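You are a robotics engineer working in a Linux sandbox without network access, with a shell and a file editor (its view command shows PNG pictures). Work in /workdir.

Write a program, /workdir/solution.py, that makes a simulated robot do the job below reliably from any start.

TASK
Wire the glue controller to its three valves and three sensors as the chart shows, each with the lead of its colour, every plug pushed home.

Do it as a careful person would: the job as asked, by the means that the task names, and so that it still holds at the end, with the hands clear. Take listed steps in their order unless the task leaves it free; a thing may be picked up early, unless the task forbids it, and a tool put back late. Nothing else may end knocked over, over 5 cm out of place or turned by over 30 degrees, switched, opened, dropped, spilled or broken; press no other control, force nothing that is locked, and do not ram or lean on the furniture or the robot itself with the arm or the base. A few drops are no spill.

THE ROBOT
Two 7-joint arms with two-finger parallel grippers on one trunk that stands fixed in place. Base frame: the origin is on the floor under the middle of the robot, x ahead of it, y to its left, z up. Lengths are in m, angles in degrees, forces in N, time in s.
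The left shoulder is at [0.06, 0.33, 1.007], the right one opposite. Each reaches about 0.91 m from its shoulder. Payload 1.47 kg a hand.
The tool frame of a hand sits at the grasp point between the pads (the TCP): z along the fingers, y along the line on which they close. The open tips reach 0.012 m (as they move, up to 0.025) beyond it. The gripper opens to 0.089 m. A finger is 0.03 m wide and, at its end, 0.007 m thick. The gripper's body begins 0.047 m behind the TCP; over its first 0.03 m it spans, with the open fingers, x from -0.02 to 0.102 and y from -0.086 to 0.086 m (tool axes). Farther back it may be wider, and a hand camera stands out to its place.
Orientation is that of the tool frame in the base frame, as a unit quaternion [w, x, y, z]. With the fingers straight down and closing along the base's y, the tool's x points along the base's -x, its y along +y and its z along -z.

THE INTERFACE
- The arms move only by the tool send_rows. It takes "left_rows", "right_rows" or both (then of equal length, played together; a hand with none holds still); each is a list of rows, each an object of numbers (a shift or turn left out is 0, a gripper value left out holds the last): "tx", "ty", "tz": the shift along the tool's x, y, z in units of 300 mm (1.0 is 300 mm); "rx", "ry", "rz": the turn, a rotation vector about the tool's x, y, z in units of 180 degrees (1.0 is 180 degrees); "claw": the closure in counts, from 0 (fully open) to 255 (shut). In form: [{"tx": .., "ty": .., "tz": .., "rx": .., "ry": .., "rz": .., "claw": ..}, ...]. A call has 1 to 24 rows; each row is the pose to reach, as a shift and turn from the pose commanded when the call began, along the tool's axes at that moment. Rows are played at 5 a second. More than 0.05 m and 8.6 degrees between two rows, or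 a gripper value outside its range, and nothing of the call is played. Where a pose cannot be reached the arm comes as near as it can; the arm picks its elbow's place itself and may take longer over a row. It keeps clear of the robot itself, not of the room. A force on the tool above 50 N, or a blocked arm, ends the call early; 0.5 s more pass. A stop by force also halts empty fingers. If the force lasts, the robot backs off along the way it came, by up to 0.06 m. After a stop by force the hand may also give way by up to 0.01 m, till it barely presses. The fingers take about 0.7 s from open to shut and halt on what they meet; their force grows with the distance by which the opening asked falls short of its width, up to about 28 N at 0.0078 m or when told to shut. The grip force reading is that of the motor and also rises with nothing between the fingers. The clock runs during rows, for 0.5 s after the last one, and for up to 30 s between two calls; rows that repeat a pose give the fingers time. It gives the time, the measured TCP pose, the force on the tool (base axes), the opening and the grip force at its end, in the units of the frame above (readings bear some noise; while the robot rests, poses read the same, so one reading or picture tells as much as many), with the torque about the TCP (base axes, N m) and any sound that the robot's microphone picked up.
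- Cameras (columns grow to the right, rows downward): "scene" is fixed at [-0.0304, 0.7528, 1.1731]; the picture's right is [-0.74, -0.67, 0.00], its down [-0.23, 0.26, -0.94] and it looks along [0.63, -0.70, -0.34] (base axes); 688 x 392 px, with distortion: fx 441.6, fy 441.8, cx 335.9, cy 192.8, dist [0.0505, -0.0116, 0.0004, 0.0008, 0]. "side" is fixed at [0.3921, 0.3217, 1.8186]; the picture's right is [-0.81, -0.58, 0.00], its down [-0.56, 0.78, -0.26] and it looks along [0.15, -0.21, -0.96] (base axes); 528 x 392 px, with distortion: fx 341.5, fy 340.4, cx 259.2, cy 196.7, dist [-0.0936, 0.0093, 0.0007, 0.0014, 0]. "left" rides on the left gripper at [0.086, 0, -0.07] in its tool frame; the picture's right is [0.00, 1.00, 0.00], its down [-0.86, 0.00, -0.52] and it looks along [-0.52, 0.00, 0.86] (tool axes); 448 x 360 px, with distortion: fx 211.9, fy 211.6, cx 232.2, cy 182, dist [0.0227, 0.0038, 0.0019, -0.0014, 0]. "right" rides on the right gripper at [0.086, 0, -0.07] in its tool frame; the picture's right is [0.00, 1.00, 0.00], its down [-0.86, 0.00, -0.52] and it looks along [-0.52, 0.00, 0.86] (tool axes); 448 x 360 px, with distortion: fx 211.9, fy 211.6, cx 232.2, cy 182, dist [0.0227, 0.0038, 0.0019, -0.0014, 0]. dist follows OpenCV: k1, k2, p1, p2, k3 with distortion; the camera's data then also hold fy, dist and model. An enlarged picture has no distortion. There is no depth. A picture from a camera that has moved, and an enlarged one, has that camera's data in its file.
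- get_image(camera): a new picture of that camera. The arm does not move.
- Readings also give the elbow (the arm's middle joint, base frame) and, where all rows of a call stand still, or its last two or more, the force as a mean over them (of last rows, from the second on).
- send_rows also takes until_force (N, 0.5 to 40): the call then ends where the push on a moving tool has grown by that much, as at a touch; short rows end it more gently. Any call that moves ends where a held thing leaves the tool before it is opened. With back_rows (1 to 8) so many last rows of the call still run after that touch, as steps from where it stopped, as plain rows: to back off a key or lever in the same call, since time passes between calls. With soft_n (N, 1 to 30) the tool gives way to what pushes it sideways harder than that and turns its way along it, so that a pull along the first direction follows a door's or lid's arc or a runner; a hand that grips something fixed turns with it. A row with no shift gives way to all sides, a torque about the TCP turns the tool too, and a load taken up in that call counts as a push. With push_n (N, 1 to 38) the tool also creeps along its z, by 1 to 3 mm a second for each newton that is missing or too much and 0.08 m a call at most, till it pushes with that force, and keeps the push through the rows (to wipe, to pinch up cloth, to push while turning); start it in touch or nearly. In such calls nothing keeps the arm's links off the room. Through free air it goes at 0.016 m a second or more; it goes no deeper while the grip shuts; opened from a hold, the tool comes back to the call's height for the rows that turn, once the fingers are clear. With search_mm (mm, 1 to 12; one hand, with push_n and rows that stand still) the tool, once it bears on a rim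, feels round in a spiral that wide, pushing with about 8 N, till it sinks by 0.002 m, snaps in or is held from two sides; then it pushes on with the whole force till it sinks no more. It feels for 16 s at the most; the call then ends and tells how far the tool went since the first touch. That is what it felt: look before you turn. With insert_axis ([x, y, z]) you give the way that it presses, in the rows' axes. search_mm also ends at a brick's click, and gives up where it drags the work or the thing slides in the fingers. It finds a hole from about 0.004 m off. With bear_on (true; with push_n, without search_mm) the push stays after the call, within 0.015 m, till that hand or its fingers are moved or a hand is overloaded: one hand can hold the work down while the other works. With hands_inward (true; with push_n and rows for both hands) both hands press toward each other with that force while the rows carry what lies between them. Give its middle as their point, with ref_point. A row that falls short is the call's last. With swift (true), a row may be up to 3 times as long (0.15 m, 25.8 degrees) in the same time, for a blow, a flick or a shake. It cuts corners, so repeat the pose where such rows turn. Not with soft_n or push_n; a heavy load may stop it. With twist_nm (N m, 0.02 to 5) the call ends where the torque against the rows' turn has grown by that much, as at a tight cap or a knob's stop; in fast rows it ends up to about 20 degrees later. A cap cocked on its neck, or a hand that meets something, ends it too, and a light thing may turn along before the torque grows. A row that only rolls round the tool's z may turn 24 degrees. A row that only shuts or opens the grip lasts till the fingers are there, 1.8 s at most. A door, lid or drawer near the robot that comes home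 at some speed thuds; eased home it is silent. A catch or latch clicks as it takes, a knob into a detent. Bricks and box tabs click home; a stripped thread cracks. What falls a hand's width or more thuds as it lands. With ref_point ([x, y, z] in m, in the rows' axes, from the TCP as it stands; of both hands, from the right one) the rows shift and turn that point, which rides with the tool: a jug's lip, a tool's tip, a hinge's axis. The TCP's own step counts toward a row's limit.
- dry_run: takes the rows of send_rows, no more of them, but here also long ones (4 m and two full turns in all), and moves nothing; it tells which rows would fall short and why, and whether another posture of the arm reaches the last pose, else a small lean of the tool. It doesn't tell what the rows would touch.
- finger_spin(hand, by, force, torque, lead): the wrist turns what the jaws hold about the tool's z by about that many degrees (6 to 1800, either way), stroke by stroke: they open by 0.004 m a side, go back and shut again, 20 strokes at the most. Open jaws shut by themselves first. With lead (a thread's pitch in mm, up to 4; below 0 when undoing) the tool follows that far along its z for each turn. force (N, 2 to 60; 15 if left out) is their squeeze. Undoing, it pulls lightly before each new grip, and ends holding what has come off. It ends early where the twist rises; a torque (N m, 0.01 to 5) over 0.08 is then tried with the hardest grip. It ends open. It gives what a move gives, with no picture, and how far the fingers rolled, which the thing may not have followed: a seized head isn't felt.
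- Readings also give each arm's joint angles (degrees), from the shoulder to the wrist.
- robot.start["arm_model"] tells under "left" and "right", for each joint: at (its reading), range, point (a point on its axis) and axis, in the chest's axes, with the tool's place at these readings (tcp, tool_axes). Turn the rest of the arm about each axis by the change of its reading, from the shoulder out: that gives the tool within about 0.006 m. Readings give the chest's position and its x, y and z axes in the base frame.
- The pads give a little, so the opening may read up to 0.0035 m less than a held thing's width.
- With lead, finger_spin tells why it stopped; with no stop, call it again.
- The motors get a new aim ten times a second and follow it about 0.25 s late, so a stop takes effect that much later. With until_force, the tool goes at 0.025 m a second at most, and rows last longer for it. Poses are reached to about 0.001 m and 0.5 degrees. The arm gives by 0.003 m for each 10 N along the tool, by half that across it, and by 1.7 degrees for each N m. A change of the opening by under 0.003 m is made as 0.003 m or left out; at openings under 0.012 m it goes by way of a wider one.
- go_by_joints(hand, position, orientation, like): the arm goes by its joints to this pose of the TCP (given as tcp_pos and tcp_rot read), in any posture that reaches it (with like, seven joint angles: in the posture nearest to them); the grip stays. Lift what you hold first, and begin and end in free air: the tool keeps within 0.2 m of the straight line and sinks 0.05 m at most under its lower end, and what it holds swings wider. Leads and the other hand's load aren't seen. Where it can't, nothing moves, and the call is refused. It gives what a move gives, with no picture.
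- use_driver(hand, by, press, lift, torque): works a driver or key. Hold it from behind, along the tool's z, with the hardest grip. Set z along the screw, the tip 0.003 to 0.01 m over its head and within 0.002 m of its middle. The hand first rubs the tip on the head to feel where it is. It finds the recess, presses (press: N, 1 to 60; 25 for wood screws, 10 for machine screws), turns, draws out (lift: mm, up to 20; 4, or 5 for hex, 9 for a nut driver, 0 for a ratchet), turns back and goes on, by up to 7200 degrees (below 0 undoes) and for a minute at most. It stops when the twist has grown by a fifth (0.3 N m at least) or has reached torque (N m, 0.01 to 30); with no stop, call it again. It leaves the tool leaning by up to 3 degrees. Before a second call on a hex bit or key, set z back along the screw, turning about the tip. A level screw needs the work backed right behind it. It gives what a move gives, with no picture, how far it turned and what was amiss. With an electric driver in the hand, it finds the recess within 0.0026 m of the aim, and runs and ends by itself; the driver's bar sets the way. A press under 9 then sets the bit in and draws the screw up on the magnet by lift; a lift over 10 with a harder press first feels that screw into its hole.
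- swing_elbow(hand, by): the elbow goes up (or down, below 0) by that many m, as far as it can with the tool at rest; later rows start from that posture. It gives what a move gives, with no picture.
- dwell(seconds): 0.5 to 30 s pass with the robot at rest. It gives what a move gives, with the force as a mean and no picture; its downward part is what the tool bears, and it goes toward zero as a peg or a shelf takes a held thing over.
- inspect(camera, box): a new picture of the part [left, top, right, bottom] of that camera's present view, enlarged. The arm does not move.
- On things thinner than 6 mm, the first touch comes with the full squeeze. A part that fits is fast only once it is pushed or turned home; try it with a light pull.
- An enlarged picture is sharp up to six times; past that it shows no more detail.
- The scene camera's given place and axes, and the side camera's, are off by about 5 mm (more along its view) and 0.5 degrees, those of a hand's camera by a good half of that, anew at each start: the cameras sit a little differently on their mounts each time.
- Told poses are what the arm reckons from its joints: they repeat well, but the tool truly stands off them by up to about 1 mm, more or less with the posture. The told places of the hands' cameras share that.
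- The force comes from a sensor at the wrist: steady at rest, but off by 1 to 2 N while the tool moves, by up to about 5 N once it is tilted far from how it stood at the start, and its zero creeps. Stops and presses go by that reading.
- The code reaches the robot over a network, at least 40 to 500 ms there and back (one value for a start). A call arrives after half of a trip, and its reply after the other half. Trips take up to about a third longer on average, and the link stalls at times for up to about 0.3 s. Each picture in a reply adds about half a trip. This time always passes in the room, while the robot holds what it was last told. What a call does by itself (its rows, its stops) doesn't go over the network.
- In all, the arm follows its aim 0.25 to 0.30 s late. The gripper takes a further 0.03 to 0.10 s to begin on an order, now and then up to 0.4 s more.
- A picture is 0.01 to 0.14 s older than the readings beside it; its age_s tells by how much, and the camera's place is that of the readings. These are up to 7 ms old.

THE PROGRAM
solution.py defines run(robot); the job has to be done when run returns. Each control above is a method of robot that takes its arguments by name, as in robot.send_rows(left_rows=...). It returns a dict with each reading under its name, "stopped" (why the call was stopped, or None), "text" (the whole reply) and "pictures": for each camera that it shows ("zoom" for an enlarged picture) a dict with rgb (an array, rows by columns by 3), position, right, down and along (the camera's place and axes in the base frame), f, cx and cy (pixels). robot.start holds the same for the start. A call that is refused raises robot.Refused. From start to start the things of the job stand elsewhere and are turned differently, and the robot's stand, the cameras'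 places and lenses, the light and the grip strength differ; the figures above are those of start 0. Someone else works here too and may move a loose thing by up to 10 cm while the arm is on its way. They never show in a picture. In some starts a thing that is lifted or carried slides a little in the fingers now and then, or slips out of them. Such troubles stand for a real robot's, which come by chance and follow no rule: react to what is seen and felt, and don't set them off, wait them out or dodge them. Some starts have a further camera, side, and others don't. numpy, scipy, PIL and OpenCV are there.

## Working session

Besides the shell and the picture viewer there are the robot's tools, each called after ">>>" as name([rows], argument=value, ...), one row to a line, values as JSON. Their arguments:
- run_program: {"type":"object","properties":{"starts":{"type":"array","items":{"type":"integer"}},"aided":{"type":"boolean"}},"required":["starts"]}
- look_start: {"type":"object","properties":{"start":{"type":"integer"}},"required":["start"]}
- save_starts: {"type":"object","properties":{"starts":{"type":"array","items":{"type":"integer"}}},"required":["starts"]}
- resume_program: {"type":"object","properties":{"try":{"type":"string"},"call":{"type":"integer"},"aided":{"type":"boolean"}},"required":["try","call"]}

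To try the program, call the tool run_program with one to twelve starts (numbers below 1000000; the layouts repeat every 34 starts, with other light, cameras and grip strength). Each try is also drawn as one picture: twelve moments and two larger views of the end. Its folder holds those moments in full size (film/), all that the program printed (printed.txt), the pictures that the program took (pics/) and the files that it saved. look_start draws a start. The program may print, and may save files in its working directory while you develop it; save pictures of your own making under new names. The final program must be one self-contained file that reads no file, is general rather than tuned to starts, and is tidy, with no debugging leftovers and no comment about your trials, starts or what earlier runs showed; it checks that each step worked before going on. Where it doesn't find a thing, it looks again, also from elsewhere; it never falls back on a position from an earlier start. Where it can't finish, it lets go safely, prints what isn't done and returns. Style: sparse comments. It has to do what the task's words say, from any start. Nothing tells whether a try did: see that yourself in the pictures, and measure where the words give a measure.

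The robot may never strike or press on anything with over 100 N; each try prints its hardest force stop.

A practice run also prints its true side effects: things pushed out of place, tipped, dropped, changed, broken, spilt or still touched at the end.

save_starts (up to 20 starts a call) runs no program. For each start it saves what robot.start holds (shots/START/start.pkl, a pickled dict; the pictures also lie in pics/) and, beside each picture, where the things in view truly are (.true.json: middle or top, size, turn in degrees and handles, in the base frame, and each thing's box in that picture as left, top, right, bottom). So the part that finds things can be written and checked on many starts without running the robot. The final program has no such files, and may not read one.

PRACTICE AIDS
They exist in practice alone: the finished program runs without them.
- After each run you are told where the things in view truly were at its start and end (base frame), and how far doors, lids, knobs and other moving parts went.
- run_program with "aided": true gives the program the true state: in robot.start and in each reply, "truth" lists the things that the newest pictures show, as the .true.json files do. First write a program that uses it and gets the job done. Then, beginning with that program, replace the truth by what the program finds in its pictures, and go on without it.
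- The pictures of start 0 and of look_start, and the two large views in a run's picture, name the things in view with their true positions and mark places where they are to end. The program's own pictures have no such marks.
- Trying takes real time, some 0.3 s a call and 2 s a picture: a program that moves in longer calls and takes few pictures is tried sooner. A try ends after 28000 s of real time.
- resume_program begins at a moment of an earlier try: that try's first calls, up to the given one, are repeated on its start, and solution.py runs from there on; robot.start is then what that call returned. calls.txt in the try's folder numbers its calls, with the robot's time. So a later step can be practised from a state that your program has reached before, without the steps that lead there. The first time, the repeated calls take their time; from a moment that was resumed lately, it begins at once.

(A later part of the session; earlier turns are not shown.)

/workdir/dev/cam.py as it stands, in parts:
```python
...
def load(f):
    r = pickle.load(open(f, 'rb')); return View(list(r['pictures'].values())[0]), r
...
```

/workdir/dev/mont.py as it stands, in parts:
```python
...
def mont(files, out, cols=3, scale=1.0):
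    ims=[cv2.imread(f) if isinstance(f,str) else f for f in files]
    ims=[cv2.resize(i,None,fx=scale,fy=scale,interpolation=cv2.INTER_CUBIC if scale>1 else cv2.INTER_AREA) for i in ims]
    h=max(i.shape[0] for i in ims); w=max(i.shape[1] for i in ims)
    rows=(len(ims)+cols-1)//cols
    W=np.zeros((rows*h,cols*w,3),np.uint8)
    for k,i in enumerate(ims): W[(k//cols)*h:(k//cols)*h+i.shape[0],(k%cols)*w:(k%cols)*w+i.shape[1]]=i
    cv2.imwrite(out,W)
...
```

>>> run_program(starts=[0,3,4,6,9,13,14,17,19,20,21,22], aided=true)

```text
start 0: the program ran to its end; ended at 8 s after 11 calls; force stops 0; side effects: none; picture: runs/010_start0/film.png
truly, at the start (base frame, m): red lead middle [0.649, -0.342, 0.743]; red plug middle [0.602, -0.226, 0.748], turned -74.0 degrees; red plug middle [0.651, -0.214, 0.748], turned -70.0 degrees; yellow lead middle [0.448, 0.471, 0.743]; yellow plug middle [0.473, 0.347, 0.748], turned -73.0 degrees; yellow plug middle [0.519, 0.367, 0.748], turned -70.0 degrees; blue lead middle [0.506, 0.07, 0.744]; blue plug middle [0.531, 0.191, 0.748], turned -85.0 degrees; blue plug middle [0.581, 0.175, 0.748], turned -114.0 degrees; white lead middle [0.467, -0.234, 0.743]; white plug middle [0.441, -0.11, 0.748], turned -84.0 degrees; white plug middle [0.491, -0.11, 0.748], turned -89.0 degrees; green lead middle [0.506, 0.385, 0.744]; green plug middle [0.551, 0.266, 0.748], turned -109.0 degrees; green plug middle [0.593, 0.293, 0.748], turned -138.0 degrees; black lead middle [0.479, 0.084, 0.744]
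truly, at the end (base frame, m): red lead middle [0.649, -0.342, 0.743]; red plug middle [0.602, -0.226, 0.748], turned -74.0 degrees; red plug middle [0.651, -0.214, 0.748], turned -70.0 degrees; yellow lead middle [0.448, 0.471, 0.743]; yellow plug middle [0.473, 0.347, 0.748], turned -73.0 degrees; yellow plug middle [0.519, 0.367, 0.748], turned -70.0 degrees; blue lead middle [0.506, 0.07, 0.744]; blue plug middle [0.531, 0.191, 0.748], turned -85.0 degrees; blue plug middle [0.581, 0.175, 0.748], turned -114.0 degrees; white lead middle [0.467, -0.234, 0.743]; white plug middle [0.441, -0.11, 0.748], turned -84.0 degrees; white plug middle [0.491, -0.11, 0.748], turned -89.0 degrees; green lead middle [0.506, 0.385, 0.744]; green plug middle [0.551, 0.266, 0.748], turned -109.0 degrees; green plug middle [0.593, 0.293, 0.748], turned -138.0 degrees; black lead middle [0.479, 0.084, 0.744]

start 3: the program ran to its end; ended at 12 s after 11 calls; force stops 0; side effects: none; picture: runs/010_start3/film.png
truly, at the start (base frame, m): red lead middle [0.456, -0.433, 0.744]; red plug middle [0.499, -0.313, 0.748], turned -149.0 degrees; red plug middle [0.54, -0.34, 0.748], turned -165.0 degrees; yellow lead middle [0.309, 0.298, 0.742]; yellow plug middle [0.345, 0.178, 0.748], turned -101.0 degrees; yellow plug middle [0.389, 0.201, 0.748], turned -133.0 degrees; blue lead middle [0.461, -0.22, 0.743]; blue plug middle [0.456, -0.091, 0.748], turned -106.0 degrees; blue plug middle [0.505, -0.104, 0.748], turned -104.0 degrees; white lead middle [0.398, -0.446, 0.744]; white plug middle [0.34, -0.334, 0.748], turned -6.0 degrees; white plug middle [0.388, -0.32, 0.748], turned -4.0 degrees; green lead middle [0.541, 0.23, 0.743]; green plug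 middle [0.468, 0.135, 0.748], turned -123.0 degrees; green plug middle [0.507, 0.104, 0.748], turned -131.0 degrees; black lead middle [0.352, -0.101, 0.743]
truly, at the end (base frame, m): red lead middle [0.456, -0.433, 0.744]; red plug middle [0.499, -0.313, 0.748], turned -149.0 degrees; red plug middle [0.54, -0.34, 0.748], turned -165.0 degrees; yellow lead middle [0.309, 0.298, 0.742]; yellow plug middle [0.345, 0.178, 0.748], turned -101.0 degrees; yellow plug middle [0.389, 0.201, 0.748], turned -133.0 degrees; blue lead middle [0.461, -0.22, 0.743]; blue plug middle [0.456, -0.091, 0.748], turned -106.0 degrees; blue plug middle [0.505, -0.104, 0.748], turned -104.0 degrees; white lead middle [0.398, -0.446, 0.744]; white plug middle [0.34, -0.334, 0.748], turned -6.0 degrees; white plug middle [0.388, -0.32, 0.748], turned -4.0 degrees; green lead middle [0.541, 0.23, 0.743]; green plug middle [0.468, 0.135, 0.748], turned -123.0 degrees; green plug middle [0.507, 0.104, 0.748], turned -131.0 degrees; black lead middle [0.352, -0.101, 0.743]

start 4: the program ran to its end; ended at 12 s after 11 calls; force stops 0; side effects: none; picture: runs/010_start4/film.png
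truly, at the start (base frame, m): red lead middle [0.58, -0.324, 0.743]; red plug middle [0.52, -0.212, 0.748], turned -72.0 degrees; red plug middle [0.568, -0.197, 0.748], turned -68.0 degrees; yellow lead middle [0.469, 0.325, 0.743]; yellow plug middle [0.404, 0.217, 0.748], turned 88.0 degrees; yellow plug middle [0.452, 0.2, 0.748], turned -110.0 degrees; blue lead middle [0.577, -0.083, 0.743]; blue plug middle [0.553, 0.041, 0.748], turned -90.0 degrees; blue plug middle [0.603, 0.04, 0.748], turned -87.0 degrees; white lead middle [0.477, -0.273, 0.743]; white plug middle [0.411, -0.165, 0.748], turned -65.0 degrees; white plug middle [0.458, -0.148, 0.748], turned -69.0 degrees; green lead middle [0.501, 0.354, 0.745]; green plug middle [0.51, 0.227, 0.748], turned -40.0 degrees; green plug middle [0.558, 0.243, 0.748], turned -40.0 degrees; black lead middle [0.44, 0.138, 0.743]
truly, at the end (base frame, m): red lead middle [0.58, -0.324, 0.743]; red plug middle [0.52, -0.212, 0.748], turned -72.0 degrees; red plug middle [0.568, -0.197, 0.748], turned -68.0 degrees; yellow lead middle [0.469, 0.325, 0.743]; yellow plug middle [0.404, 0.217, 0.748], turned 88.0 degrees; yellow plug middle [0.452, 0.2, 0.748], turned -110.0 degrees; blue lead middle [0.577, -0.083, 0.743]; blue plug middle [0.553, 0.041, 0.748], turned -90.0 degrees; blue plug middle [0.603, 0.04, 0.748], turned -87.0 degrees; white lead middle [0.477, -0.273, 0.743]; white plug middle [0.411, -0.165, 0.748], turned -65.0 degrees; white plug middle [0.458, -0.148, 0.748], turned -69.0 degrees; green lead middle [0.501, 0.354, 0.745]; green plug middle [0.51, 0.227, 0.748], turned -40.0 degrees; green plug middle [0.558, 0.243, 0.748], turned -40.0 degrees; black lead middle [0.44, 0.138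, 0.743]

start 6: the program ran to its end; ended at 12 s after 11 calls; force stops 0; side effects: none; picture: runs/010_start6/film.png
truly, at the start (base frame, m): red lead middle [0.593, -0.351, 0.743]; red plug middle [0.594, -0.225, 0.748], turned -101.0 degrees; red plug middle [0.643, -0.235, 0.748], turned -95.0 degrees; yellow lead middle [0.393, 0.321, 0.73]; yellow plug middle [0.432, 0.204, 0.748], turned -157.0 degrees; yellow plug middle [0.459, 0.222, 0.748], turned -146.0 degrees; blue lead middle [0.649, -0.1, 0.743]; blue plug middle [0.59, -0.001, 0.748], turned -60.0 degrees; blue plug middle [0.63, 0.028, 0.748], turned -49.0 degrees; white lead middle [0.523, -0.411, 0.744]; white plug middle [0.448, -0.314, 0.748], turned -3.0 degrees; white plug middle [0.468, -0.297, 0.748], turned -24.0 degrees; green lead middle [0.515, 0.288, 0.743]; green plug middle [0.549, 0.166, 0.748], turned -54.0 degrees; green plug middle [0.593, 0.189, 0.748], turned -67.0 degrees; black lead middle [0.463, 0.048, 0.743]
truly, at the end (base frame, m): red lead middle [0.593, -0.351, 0.743]; red plug middle [0.594, -0.225, 0.748], turned -101.0 degrees; red plug middle [0.643, -0.235, 0.748], turned -95.0 degrees; yellow lead middle [0.393, 0.321, 0.73]; yellow plug middle [0.432, 0.204, 0.748], turned -157.0 degrees; yellow plug middle [0.459, 0.222, 0.748], turned -146.0 degrees; blue lead middle [0.649, -0.1, 0.743]; blue plug middle [0.59, -0.001, 0.748], turned -60.0 degrees; blue plug middle [0.63, 0.028, 0.748], turned -49.0 degrees; white lead middle [0.523, -0.411, 0.744]; white plug middle [0.448, -0.314, 0.748], turned -3.0 degrees; white plug middle [0.468, -0.297, 0.748], turned -24.0 degrees; green lead middle [0.515, 0.288, 0.743]; green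 plug middle [0.549, 0.166, 0.748], turned -54.0 degrees; green plug middle [0.593, 0.189, 0.748], turned -67.0 degrees; black lead middle [0.463, 0.048, 0.743]

start 9: the program ran to its end; ended at 12 s after 11 calls; force stops 0; side effects: none; picture: runs/010_start9/film.png
truly, at the start (base frame, m): red lead middle [0.598, -0.263, 0.745]; red plug middle [0.542, -0.158, 0.748], turned 123.0 degrees; red plug middle [0.586, -0.135, 0.748], turned -62.0 degrees; yellow lead middle [0.433, 0.422, 0.744]; yellow plug middle [0.416, 0.294, 0.748], turned -102.0 degrees; yellow plug middle [0.461, 0.302, 0.748], turned -94.0 degrees; blue lead middle [0.529, -0.066, 0.743]; blue plug middle [0.552, 0.04, 0.748], turned -101.0 degrees; blue plug middle [0.601, 0.034, 0.748], turned -116.0 degrees; white lead middle [0.494, -0.321, 0.743]; white plug middle [0.398, -0.239, 0.748], turned -47.0 degrees; white plug middle [0.437, -0.208, 0.748], turned -51.0 degrees; green lead middle [0.512, 0.384, 0.744]; green plug middle [0.546, 0.264, 0.748], turned -122.0 degrees; green plug middle [0.592, 0.284, 0.748], turned -172.0 degrees; black lead middle [0.436, -0.007, 0.743]
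truly, at the end (base frame, m): red lead middle [0.598, -0.263, 0.745]; red plug middle [0.542, -0.158, 0.748], turned 123.0 degrees; red plug middle [0.586, -0.135, 0.748], turned -62.0 degrees; yellow lead middle [0.433, 0.422, 0.744]; yellow plug middle [0.416, 0.294, 0.748], turned -102.0 degrees; yellow plug middle [0.461, 0.302, 0.748], turned -94.0 degrees; blue lead middle [0.529, -0.066, 0.743]; blue plug middle [0.552, 0.04, 0.748], turned -101.0 degrees; blue plug middle [0.601, 0.034, 0.748], turned -116.0 degrees; white lead middle [0.494, -0.321, 0.743]; white plug middle [0.398, -0.239, 0.748], turned -47.0 degrees; white plug middle [0.437, -0.208, 0.748], turned -51.0 degrees; green lead middle [0.512, 0.384, 0.744]; green plug middle [0.546, 0.264, 0.748], turned -122.0 degrees; green plug middle [0.592, 0.284, 0.748], turned -172.0 degrees; black lead middle [0.436, -0.007, 0.743]

start 13: the program ran to its end; ended at 9 s after 11 calls; force stops 0; side effects: none; picture: runs/010_start13/film.png
truly, at the start (base frame, m): red lead middle [0.551, -0.374, 0.744]; red plug middle [0.575, -0.25, 0.748], turned -132.0 degrees; red plug middle [0.622, -0.269, 0.748], turned -156.0 degrees; yellow lead middle [0.429, 0.276, 0.743]; yellow plug middle [0.448, 0.151, 0.748], turned -81.0 degrees; yellow plug middle [0.494, 0.168, 0.748], turned -82.0 degrees; blue lead middle [0.647, -0.029, 0.743]; blue plug middle [0.584, 0.068, 0.748], turned -59.0 degrees; blue plug middle [0.623, 0.099, 0.748], turned -48.0 degrees; white lead middle [0.485, -0.366, 0.744]; white plug middle [0.473, -0.239, 0.748], turned -17.0 degrees; white plug middle [0.522, -0.246, 0.748], turned -118.0 degrees; green lead middle [0.592, 0.346, 0.743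]; green plug middle [0.584, 0.22, 0.748], turned -77.0 degrees; green plug middle [0.633, 0.227, 0.748], turned -81.0 degrees; black lead middle [0.432, 0.095, 0.743]
truly, at the end (base frame, m): red lead middle [0.551, -0.374, 0.744]; red plug middle [0.575, -0.25, 0.748], turned -132.0 degrees; red plug middle [0.622, -0.269, 0.748], turned -156.0 degrees; yellow lead middle [0.429, 0.276, 0.743]; yellow plug middle [0.448, 0.151, 0.748], turned -81.0 degrees; yellow plug middle [0.494, 0.168, 0.748], turned -82.0 degrees; blue lead middle [0.647, -0.029, 0.743]; blue plug middle [0.584, 0.068, 0.748], turned -59.0 degrees; blue plug middle [0.623, 0.099, 0.748], turned -48.0 degrees; white lead middle [0.485, -0.366, 0.744]; white plug middle [0.473, -0.239, 0.748], turned -17.0 degrees; white plug middle [0.522, -0.246, 0.748], turned -118.0 degrees; green lead middle [0.592, 0.346, 0.743]; green plug middle [0.584, 0.22, 0.748], turned -77.0 degrees; green plug middle [0.633, 0.227, 0.748], turned -81.0 degrees; black lead middle [0.432, 0.095, 0.743]

start 14: the program ran to its end; ended at 12 s after 11 calls; force stops 0; side effects: none; picture: runs/010_start14/film.png
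truly, at the start (base frame, m): red lead middle [0.517, -0.459, 0.743]; red plug middle [0.545, -0.335, 0.748], turned -115.0 degrees; red plug middle [0.591, -0.357, 0.748], turned -117.0 degrees; yellow lead middle [0.496, 0.256, 0.743]; yellow plug middle [0.463, 0.135, 0.748], turned -99.0 degrees; yellow plug middle [0.513, 0.131, 0.748], turned -102.0 degrees; blue lead middle [0.643, -0.184, 0.743]; blue plug middle [0.605, -0.065, 0.748], turned -80.0 degrees; blue plug middle [0.655, -0.057, 0.748], turned -78.0 degrees; white lead middle [0.438, -0.449, 0.743]; white plug middle [0.426, -0.32, 0.748], turned -102.0 degrees; white plug middle [0.472, -0.332, 0.748], turned -97.0 degrees; green lead middle [0.546, 0.142, 0.743]; green plug middle [0.543, 0.012, 0.748], turned -43.0 degrees; green plug middle [0.587, 0.036, 0.748], turned -71.0 degrees; black lead middle [0.501, -0.026, 0.743]
truly, at the end (base frame, m): red lead middle [0.517, -0.459, 0.743]; red plug middle [0.545, -0.335, 0.748], turned -115.0 degrees; red plug middle [0.591, -0.357, 0.748], turned -117.0 degrees; yellow lead middle [0.496, 0.256, 0.743]; yellow plug middle [0.463, 0.135, 0.748], turned -99.0 degrees; yellow plug middle [0.513, 0.131, 0.748], turned -102.0 degrees; blue lead middle [0.643, -0.184, 0.743]; blue plug middle [0.605, -0.065, 0.748], turned -80.0 degrees; blue plug middle [0.655, -0.057, 0.748], turned -78.0 degrees; white lead middle [0.438, -0.449, 0.743]; white plug middle [0.426, -0.32, 0.748], turned -102.0 degrees; white plug middle [0.472, -0.332, 0.748], turned -97.0 degrees; green lead middle [0.546, 0.142, 0.743]; green plug middle [0.543, 0.012, 0.748], turned -43.0 degrees; green plug middle [0.587, 0.036, 0.748], turned -71.0 degrees; black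 lead middle [0.501, -0.026, 0.743]

start 17: the program ran to its end; ended at 8 s after 11 calls; force stops 0; side effects: none; picture: runs/010_start17/film.png
truly, at the start (base frame, m): red lead middle [0.558, -0.441, 0.744]; red plug middle [0.567, -0.315, 0.748], turned 74.0 degrees; red plug middle [0.615, -0.327, 0.748], turned -10.0 degrees; yellow lead middle [0.527, 0.188, 0.744]; yellow plug middle [0.452, 0.084, 0.748], turned -68.0 degrees; yellow plug middle [0.498, 0.068, 0.748], turned -112.0 degrees; blue lead middle [0.587, -0.21, 0.743]; blue plug middle [0.571, -0.085, 0.748], turned -92.0 degrees; blue plug middle [0.621, -0.088, 0.748], turned -92.0 degrees; white lead middle [0.53, -0.507, 0.743]; white plug middle [0.467, -0.397, 0.748], turned -75.0 degrees; white plug middle [0.516, -0.382, 0.748], turned -35.0 degrees; green lead middle [0.565, 0.192, 0.745]; green plug middle [0.599, 0.068, 0.748], turned 29.0 degrees; green plug middle [0.645, 0.097, 0.748], turned -52.0 degrees; black lead middle [0.483, -0.062, 0.743]
truly, at the end (base frame, m): red lead middle [0.558, -0.441, 0.744]; red plug middle [0.567, -0.315, 0.748], turned 74.0 degrees; red plug middle [0.615, -0.327, 0.748], turned -10.0 degrees; yellow lead middle [0.527, 0.188, 0.744]; yellow plug middle [0.452, 0.084, 0.748], turned -68.0 degrees; yellow plug middle [0.498, 0.068, 0.748], turned -112.0 degrees; blue lead middle [0.587, -0.21, 0.743]; blue plug middle [0.571, -0.085, 0.748], turned -92.0 degrees; blue plug middle [0.621, -0.088, 0.748], turned -92.0 degrees; white lead middle [0.53, -0.507, 0.743]; white plug middle [0.467, -0.397, 0.748], turned -75.0 degrees; white plug middle [0.516, -0.382, 0.748], turned -35.0 degrees; green lead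 middle [0.565, 0.192, 0.745]; green plug middle [0.599, 0.068, 0.748], turned 29.0 degrees; green plug middle [0.645, 0.097, 0.748], turned -52.0 degrees; black lead middle [0.483, -0.062, 0.743]

start 19: the program ran to its end; ended at 8 s after 11 calls; force stops 0; side effects: none; picture: runs/010_start19/film.png
truly, at the start (base frame, m): red lead middle [0.64, -0.405, 0.743]; red plug middle [0.578, -0.294, 0.748], turned -71.0 degrees; red plug middle [0.626, -0.279, 0.748], turned -67.0 degrees; yellow lead middle [0.504, 0.276, 0.743]; yellow plug middle [0.444, 0.165, 0.748], turned -112.0 degrees; yellow plug middle [0.492, 0.151, 0.748], turned -110.0 degrees; blue lead middle [0.608, -0.135, 0.743]; blue plug middle [0.577, -0.013, 0.748], turned -87.0 degrees; blue plug middle [0.627, -0.01, 0.748], turned -84.0 degrees; white lead middle [0.483, -0.44, 0.743]; white plug middle [0.465, -0.315, 0.748], turned -88.0 degrees; white plug middle [0.515, -0.318, 0.748], turned -92.0 degrees; green lead middle [0.616, 0.272, 0.743]; green plug middle [0.595, 0.147, 0.748], turned -83.0 degrees; green plug middle [0.645, 0.149, 0.748], turned -87.0 degrees; black lead middle [0.521, -0.075, 0.743]
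truly, at the end (base frame, m): red lead middle [0.64, -0.405, 0.743]; red plug middle [0.578, -0.294, 0.748], turned -71.0 degrees; red plug middle [0.626, -0.279, 0.748], turned -67.0 degrees; yellow lead middle [0.504, 0.276, 0.743]; yellow plug middle [0.444, 0.165, 0.748], turned -112.0 degrees; yellow plug middle [0.492, 0.151, 0.748], turned -110.0 degrees; blue lead middle [0.608, -0.135, 0.743]; blue plug middle [0.577, -0.013, 0.748], turned -87.0 degrees; blue plug middle [0.627, -0.01, 0.748], turned -84.0 degrees; white lead middle [0.483, -0.44, 0.743]; white plug middle [0.465, -0.315, 0.748], turned -88.0 degrees; white plug middle [0.515, -0.318, 0.748], turned -92.0 degrees; green lead middle [0.616, 0.272, 0.743]; green plug middle [0.595, 0.147, 0.748], turned -83.0 degrees; green plug middle [0.645, 0.149, 0.748], turned -87.0 degrees; black lead middle [0.521, -0.075, 0.743]

start 20: the program ran to its end; ended at 9 s after 11 calls; force stops 0; side effects: none; picture: runs/010_start20/film.png
truly, at the start (base frame, m): red lead middle [0.488, -0.272, 0.745]; red plug middle [0.467, -0.155, 0.751], turned -118.0 degrees; red plug middle [0.518, -0.142, 0.748], turned -18.0 degrees; yellow lead middle [0.377, 0.379, 0.743]; yellow plug middle [0.361, 0.254, 0.748], turned 94.0 degrees; yellow plug middle [0.411, 0.257, 0.748], turned -90.0 degrees; blue lead middle [0.469, -0.083, 0.743]; blue plug middle [0.438, 0.04, 0.748], turned -85.0 degrees; blue plug middle [0.488, 0.042, 0.748], turned -83.0 degrees; white lead middle [0.423, -0.268, 0.744]; white plug middle [0.374, -0.148, 0.748], turned 5.0 degrees; white plug middle [0.421, -0.145, 0.748], turned -22.0 degrees; green lead middle [0.54, 0.393, 0.743]; green plug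 middle [0.483, 0.282, 0.748], turned -106.0 degrees; green plug middle [0.53, 0.265, 0.748], turned -109.0 degrees; black lead middle [0.365, 0.184, 0.743]
truly, at the end (base frame, m): red lead middle [0.488, -0.272, 0.745]; red plug middle [0.467, -0.155, 0.751], turned -118.0 degrees; red plug middle [0.518, -0.142, 0.748], turned -18.0 degrees; yellow lead middle [0.377, 0.379, 0.743]; yellow plug middle [0.361, 0.254, 0.748], turned 94.0 degrees; yellow plug middle [0.411, 0.257, 0.748], turned -90.0 degrees; blue lead middle [0.469, -0.083, 0.743]; blue plug middle [0.438, 0.04, 0.748], turned -85.0 degrees; blue plug middle [0.488, 0.042, 0.748], turned -83.0 degrees; white lead middle [0.423, -0.268, 0.744]; white plug middle [0.374, -0.148, 0.748], turned 5.0 degrees; white plug middle [0.421, -0.145, 0.748], turned -22.0 degrees; green lead middle [0.54, 0.393, 0.743]; green plug middle [0.483, 0.282, 0.748], turned -106.0 degrees; green plug middle [0.53, 0.265, 0.748], turned -109.0 degrees; black lead middle [0.365, 0.184, 0.743]

start 21: the program ran to its end; ended at 9 s after 11 calls; force stops 0; side effects: none; picture: runs/010_start21/film.png
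truly, at the start (base frame, m): red lead middle [0.448, -0.426, 0.744]; red plug middle [0.436, -0.302, 0.748], turned -94.0 degrees; red plug middle [0.485, -0.304, 0.748], turned 113.0 degrees; yellow lead middle [0.427, 0.323, 0.743]; yellow plug middle [0.37, 0.21, 0.748], turned -110.0 degrees; yellow plug middle [0.419, 0.197, 0.748], turned -126.0 degrees; blue lead middle [0.492, -0.225, 0.743]; blue plug middle [0.45, -0.145, 0.748], turned -83.0 degrees; blue plug middle [0.494, -0.12, 0.748], turned -66.0 degrees; white lead middle [0.39, -0.452, 0.744]; white plug middle [0.344, -0.33, 0.748], turned -60.0 degrees; white plug middle [0.395, -0.33, 0.748], turned -78.0 degrees; green lead middle [0.443, 0.241, 0.75]; green plug middle [0.432, 0.119, 0.748], turned -102.0 degrees; green plug middle [0.481, 0.123, 0.748], turned -87.0 degrees; black lead middle [0.379, -0.021, 0.743]
truly, at the end (base frame, m): red lead middle [0.448, -0.426, 0.744]; red plug middle [0.436, -0.302, 0.748], turned -94.0 degrees; red plug middle [0.485, -0.304, 0.748], turned 113.0 degrees; yellow lead middle [0.427, 0.323, 0.743]; yellow plug middle [0.37, 0.21, 0.748], turned -110.0 degrees; yellow plug middle [0.419, 0.197, 0.748], turned -126.0 degrees; blue lead middle [0.492, -0.225, 0.743]; blue plug middle [0.45, -0.145, 0.748], turned -83.0 degrees; blue plug middle [0.494, -0.12, 0.748], turned -66.0 degrees; white lead middle [0.39, -0.452, 0.744]; white plug middle [0.344, -0.33, 0.748], turned -60.0 degrees; white plug middle [0.395, -0.33, 0.748], turned -78.0 degrees; green lead middle [0.443, 0.241, 0.75]; green plug middle [0.432, 0.119, 0.748], turned -102.0 degrees; green plug middle [0.481, 0.123, 0.748], turned -87.0 degrees; black lead middle [0.379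, -0.021, 0.743]

start 22: the program ran to its end; ended at 10 s after 11 calls; force stops 0; side effects: none; picture: runs/010_start22/film.png
truly, at the start (base frame, m): red lead middle [0.475, -0.483, 0.745]; red plug middle [0.522, -0.366, 0.748], turned -159.0 degrees; red plug middle [0.568, -0.395, 0.748], turned -180.0 degrees; yellow lead middle [0.423, 0.22, 0.743]; yellow plug middle [0.383, 0.1, 0.748], turned -103.0 degrees; yellow plug middle [0.433, 0.094, 0.748], turned -100.0 degrees; blue lead middle [0.58, -0.288, 0.743]; blue plug middle [0.51, -0.183, 0.748], turned -66.0 degrees; blue plug middle [0.556, -0.164, 0.748], turned -64.0 degrees; white lead middle [0.469, -0.47, 0.745]; white plug middle [0.421, -0.351, 0.748], turned -11.0 degrees; white plug middle [0.475, -0.344, 0.748], turned 99.0 degrees; green lead middle [0.581, 0.205, 0.743]; green plug middle [0.499, 0.112, 0.748], turned -122.0 degrees; green plug middle [0.54, 0.083, 0.748], turned -125.0 degrees; black lead middle [0.43, -0.077, 0.743]
truly, at the end (base frame, m): red lead middle [0.475, -0.483, 0.745]; red plug middle [0.522, -0.366, 0.748], turned -159.0 degrees; red plug middle [0.568, -0.395, 0.748], turned -180.0 degrees; yellow lead middle [0.423, 0.22, 0.743]; yellow plug middle [0.383, 0.1, 0.748], turned -103.0 degrees; yellow plug middle [0.433, 0.094, 0.748], turned -100.0 degrees; blue lead middle [0.58, -0.288, 0.743]; blue plug middle [0.51, -0.183, 0.748], turned -66.0 degrees; blue plug middle [0.556, -0.164, 0.748], turned -64.0 degrees; white lead middle [0.469, -0.47, 0.745]; white plug middle [0.421, -0.351, 0.748], turned -11.0 degrees; white plug middle [0.475, -0.344, 0.748], turned 99.0 degrees; green lead middle [0.581, 0.205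, 0.743]; green plug middle [0.499, 0.112, 0.748], turned -122.0 degrees; green plug middle [0.54, 0.083, 0.748], turned -125.0 degrees; black lead middle [0.43, -0.077, 0.743]
```

```bash
cd /workdir; ls -l --time-style=full-iso runs/*/printed.txt | tail -12 | awk '{print $7,$9}'
```

```text
04:28:31.374104042 runs/010_start0/printed.txt
04:28:02.073358328 runs/010_start13/printed.txt
04:28:32.981462036 runs/010_start14/printed.txt
04:27:23.013281616 runs/010_start17/printed.txt
04:27:22.885104924 runs/010_start19/printed.txt
04:27:20.331167116 runs/010_start20/printed.txt
04:28:37.150251924 runs/010_start21/printed.txt
04:27:57.587351026 runs/010_start22/printed.txt
04:28:35.816189907 runs/010_start3/printed.txt
04:27:25.514490857 runs/010_start4/printed.txt
04:27:57.445862444 runs/010_start6/printed.txt
04:28:02.149144794 runs/010_start9/printed.txt
```

```bash
cd /workdir; ls; ls dev; ls runs | tail -30; cat dev/base.py; cat dev/cam.py; cat dev/mont.py; cat tools_truth.py
```

```text
dev
pics
runs
shots
solution.py
start0
tools_truth.py
base.py
cam.py
mont.py
t1.py
t2.py
002_start1
004_start0
005_start0
006_start0
007_start0
008_start0
009_start0
010_start0
010_start13
010_start14
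010_start17
010_start19
010_start20
010_start21
010_start22
010_start3
010_start4
010_start6
010_start9
import time, pickle
import numpy as np
import cv2
from scipy.spatial.transform import Rotation as Rot

def quat_to_mat(q):
    return Rot.from_quat([q[1], q[2], q[3], q[0]]).as_matrix()

def frame(heading, pitch=30.0, roll=0.0):
    return Rot.from_euler('ZXY', [heading, roll, -pitch], degrees=True).as_matrix() @ np.diag([1., -1, -1])

def angles(R, near):
    a = Rot.from_matrix(R @ np.diag([1., -1, -1])).as_euler('ZXY', degrees=True)
    return np.array([near + (a[0] - near + 180) % 360 - 180, -a[2], a[1]])

class Ex:
    def __init__(s, robot, near=(-180, 180)):
        s.r = robot; s.last = robot.start
        s.cmd = {}
        for h, n in zip(('left', 'right'), near):
            p, R = s.pose(h); s.cmd[h] = np.r_[p, angles(R, n)]
    def pose(s, h):
        return np.array(s.last[h + '_tcp_pos']), quat_to_mat(s.last[h + '_tcp_rot'])
    def move(s, claw=None, step=0.045, astep=8.0, hold=0, **kw):
        goal = {h: np.array(kw.pop(h), float) for h in ('left', 'right') if h in kw}
        n = max(int(max(1, np.ceil(np.linalg.norm((g - s.cmd[h])[:3]) / step), np.ceil((abs((g - s.cmd[h])[3]) ** 2 + np.abs((g - s.cmd[h])[4:]).sum() ** 2) ** .5 / astep))) for h, g in goal.items())
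        path = {h: [s.cmd[h] + (g - s.cmd[h]) * min(i, n) / n for i in range(1, n + 1 + hold)] for h, g in goal.items()}
        for k in range(0, n + hold, 20):
            args = {}
            for h in goal:
                R0 = frame(*s.cmd[h][3:]); rows = []
                for q in path[h][k:k + 20]:
                    d = R0.T @ (q[:3] - s.cmd[h][:3]); w = Rot.from_matrix(R0.T @ frame(*q[3:])).as_rotvec(degrees=True)
                    row = dict(zip(('tx', 'ty', 'tz', 'rx', 'ry', 'rz'), map(float, np.r_[d / .3, w / 180])))
                    if claw is not None: row['claw'] = claw
                    rows.append(row)
                args[h + '_rows'] = rows
            t = time.time(); c0 = s.last['clock']
            s.last = r = s.r.send_rows(**args, **kw)
            for h in goal:
                q = path[h][k:k + 20][-1]
                p, R = s.pose(h); m = np.r_[p, angles(R, q[3])]
                s.cmd[h] = np.r_[p, q[3:]] if r['stopped'] else q
                print('move', h, q.round(4).tolist(), 'err', ((m - q) * [1e3, 1e3, 1e3, 1, 1, 1]).round(1).tolist(), 'F', r[h + '_force'], 'w', r[h + '_grip_width'], 'q', np.round(r[h + '_joint angles']).astype(int).tolist(), (r['stopped'] or '')[:70], r.get('heard') or '', 'dt %.1f rt %.1f' % (r['clock'] - c0, time.time() - t))
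            if r['stopped']: break
        return s.last
    def shot(s, cam, name, box=None):
        r = s.r.get_image(camera=cam) if box is None else s.r.inspect(camera=cam, box=box)
        r = dict(r); r['last'] = {k: v for k, v in s.last.items() if k != 'pictures'}
        pickle.dump(r, open('%s.pkl' % name, 'wb'))
        return r

def plugs(r, name):
    print('   truth', [(t['centre'], t['tilt']) for t in r.get('truth', []) if t['name'] == name + ' plug'])
import numpy as np, cv2, pickle, json
class View:
    def __init__(s, pic):
        s.rgb = np.asarray(pic['rgb']); s.h, s.w = s.rgb.shape[:2]
        s.c = np.array(pic['position'], float)
        M = np.array([pic['right'], pic['down'], pic['along']], float)
        u, _, vt = np.linalg.svd(M); s.R = u @ vt
        s.f = pic['f']; s.fy = pic.get('fy', s.f); s.cx, s.cy = pic['cx'], pic['cy']
        s.dist = np.array(pic.get('dist', np.zeros(5)), float)
    def project(s, P):
        q = (np.asarray(P) - s.c) @ s.R.T
        z = np.maximum(q[..., 2], 1e-4); x, y = q[..., 0] / z, q[..., 1] / z
        k1, k2, p1, p2, k3 = s.dist; r2 = np.minimum(x * x + y * y, 4)
        g = 1 + r2 * (k1 + r2 * (k2 + r2 * k3))
        return np.stack([s.cx + s.f * (x * g + 2 * p1 * x * y + p2 * (r2 + 2 * x * x)), s.cy + s.fy * (y * g + p1 * (r2 + 2 * y * y) + 2 * p2 * x * y)], -1)
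    def ray(s, uv):
        K = np.array([[s.f, 0, s.cx], [0, s.fy, s.cy], [0, 0, 1.]])
        n = cv2.undistortPoints(np.asarray(uv, float).reshape(-1, 1, 2), K, s.dist).reshape(-1, 2)
        d = np.c_[n, np.ones(len(n))] @ s.R
        d /= np.linalg.norm(d, axis=1, keepdims=True)
        return d.reshape(np.shape(uv)[:-1] + (3,))
def load(f):
    r = pickle.load(open(f, 'rb')); return View(list(r['pictures'].values())[0]), r
def loadpng(f):
    p = json.load(open(f[:-4] + '.json')); p['rgb'] = cv2.imread(f)[..., ::-1].copy(); return View(p)
import sys, cv2, numpy as np
def mont(files, out, cols=3, scale=1.0):
    ims=[cv2.imread(f) if isinstance(f,str) else f for f in files]
    ims=[cv2.resize(i,None,fx=scale,fy=scale,interpolation=cv2.INTER_CUBIC if scale>1 else cv2.INTER_AREA) for i in ims]
    h=max(i.shape[0] for i in ims); w=max(i.shape[1] for i in ims)
    rows=(len(ims)+cols-1)//cols
    W=np.zeros((rows*h,cols*w,3),np.uint8)
    for k,i in enumerate(ims): W[(k//cols)*h:(k//cols)*h+i.shape[0],(k%cols)*w:(k%cols)*w+i.shape[1]]=i
    cv2.imwrite(out,W)
if __name__=='__main__':
    mont(sys.argv[4:],sys.argv[1],int(sys.argv[2]),float(sys.argv[3]))
import json,glob,pickle,numpy as np
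def truth(s):
    T={}
    for f in glob.glob(f'/workdir/shots/{s}/pics/*.true.json'):
        for t in json.load(open(f))['things']:
            T[(t['name'],tuple(t['centre']))]=t
    return list(T.values())
if __name__=='__main__':
    names=set()
    for s in range(36):
        T=truth(s); names|={t['name'] for t in T}
        d=pickle.load(open(f'/workdir/shots/{s}/start.pkl','rb'))
        print(s,list(d['pictures']),d['chest position'],d['left_tcp_pos'],d['right_tcp_pos'],d['arm_model']['left']['point'][0],d['arm_model']['right']['point'][0], d['pictures']['left']['f'], d['pictures']['left']['rgb'].shape)
        print('    ',' '.join(f"{t['name'][:3]}({t['centre'][0]:.2f},{t['centre'][1]:.2f},{t['centre'][2]:.3f},{t['yaw']:.0f})" for t in sorted(T,key=lambda t:t['name']) if 'plug' in t['name']))
    print(names)
```

```bash
cd /workdir; sed -n '/def run/,$p' solution.py; ls runs/010_start0 runs/010_start0/pics; cat runs/010_start0/printed.txt | head -40
```

```text
def run(robot):
    import builtins
    e = Ex(robot)
    import io, contextlib
    with contextlib.redirect_stdout(io.StringIO()):
        e.move(left=[0.47, 0.22, 1.0, 0, 45, 0], right=[0.47, -0.28, 1.0, 0, 45, 0])
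    for h in ('left', 'right'):
        e.shot(h, 'r%s0' % h[0], [0, 0, 250, 200]); e.shot(h, 'r%s1' % h[0], [198, 0, 448, 200])
    with contextlib.redirect_stdout(io.StringIO()):
        e.move(left=[0.46, 0.25, 1.03, 0, 15, 0], right=[0.46, -0.31, 1.03, 0, 15, 0])
    for h in ('left', 'right'):
        e.shot(h, 'm%s0' % h[0], [0, 0, 268, 215]); e.shot(h, 'm%s1' % h[0], [180, 0, 448, 215])
runs/010_start0:
calls.txt
film
film.png
ml0.pkl
ml1.pkl
mr0.pkl
mr1.pkl
pics
printed.txt
rl0.pkl
rl1.pkl
rr0.pkl
rr1.pkl
solution.py

runs/010_start0/pics:
000_left.json
000_left.png
000_right.json
000_right.png
000_scene.json
000_scene.png
000_side.json
000_side.png
004_zoom.json
004_zoom.png
005_zoom.json
005_zoom.png
006_zoom.json
006_zoom.png
007_zoom.json
007_zoom.png
009_zoom.json
009_zoom.png
010_zoom.json
010_zoom.png
011_zoom.json
011_zoom.png
012_zoom.json
012_zoom.png
```

```bash
cd /workdir; cat > /tmp/v.py <<'E'
import sys; sys.path.insert(0,'dev')
from cam import *; from mont import mont
s=sys.argv[1]
ims=[load(f'runs/010_start{s}/{n}.pkl')[0].rgb[...,::-1].copy() for n in sys.argv[2].split(',')]
print([i.shape for i in ims])
mont(ims,'/tmp/m.png',2,1.0)
E
python3 /tmp/v.py 0 rl0,rl1,rr0,rr1
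```

```text
[(358, 448, 3), (358, 448, 3), (358, 448, 3), (358, 448, 3)]
```

View /tmp/m.png

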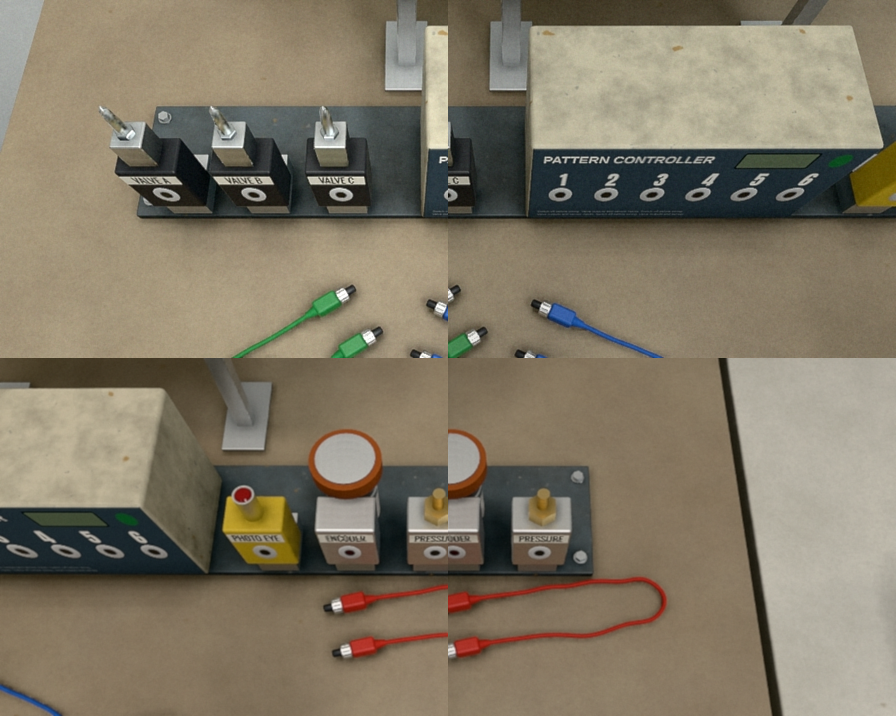

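```bash
cd /workdir; python3 /tmp/v.py 0 ml0,ml1,mr0,mr1; cp /tmp/m.png /tmp/m0.png; python3 /tmp/v.py 13 ml0,ml1,mr0,mr1;  cp /tmp/m.png /tmp/m1.png; python3 /tmp/v.py 13 rl0,rl1,rr0,rr1
```

```text
[(358, 448, 3), (358, 448, 3), (358, 448, 3), (358, 448, 3)]
[(358, 448, 3), (358, 448, 3), (358, 448, 3), (358, 448, 3)]
[(358, 448, 3), (358, 448, 3), (358, 448, 3), (358, 448, 3)]
```

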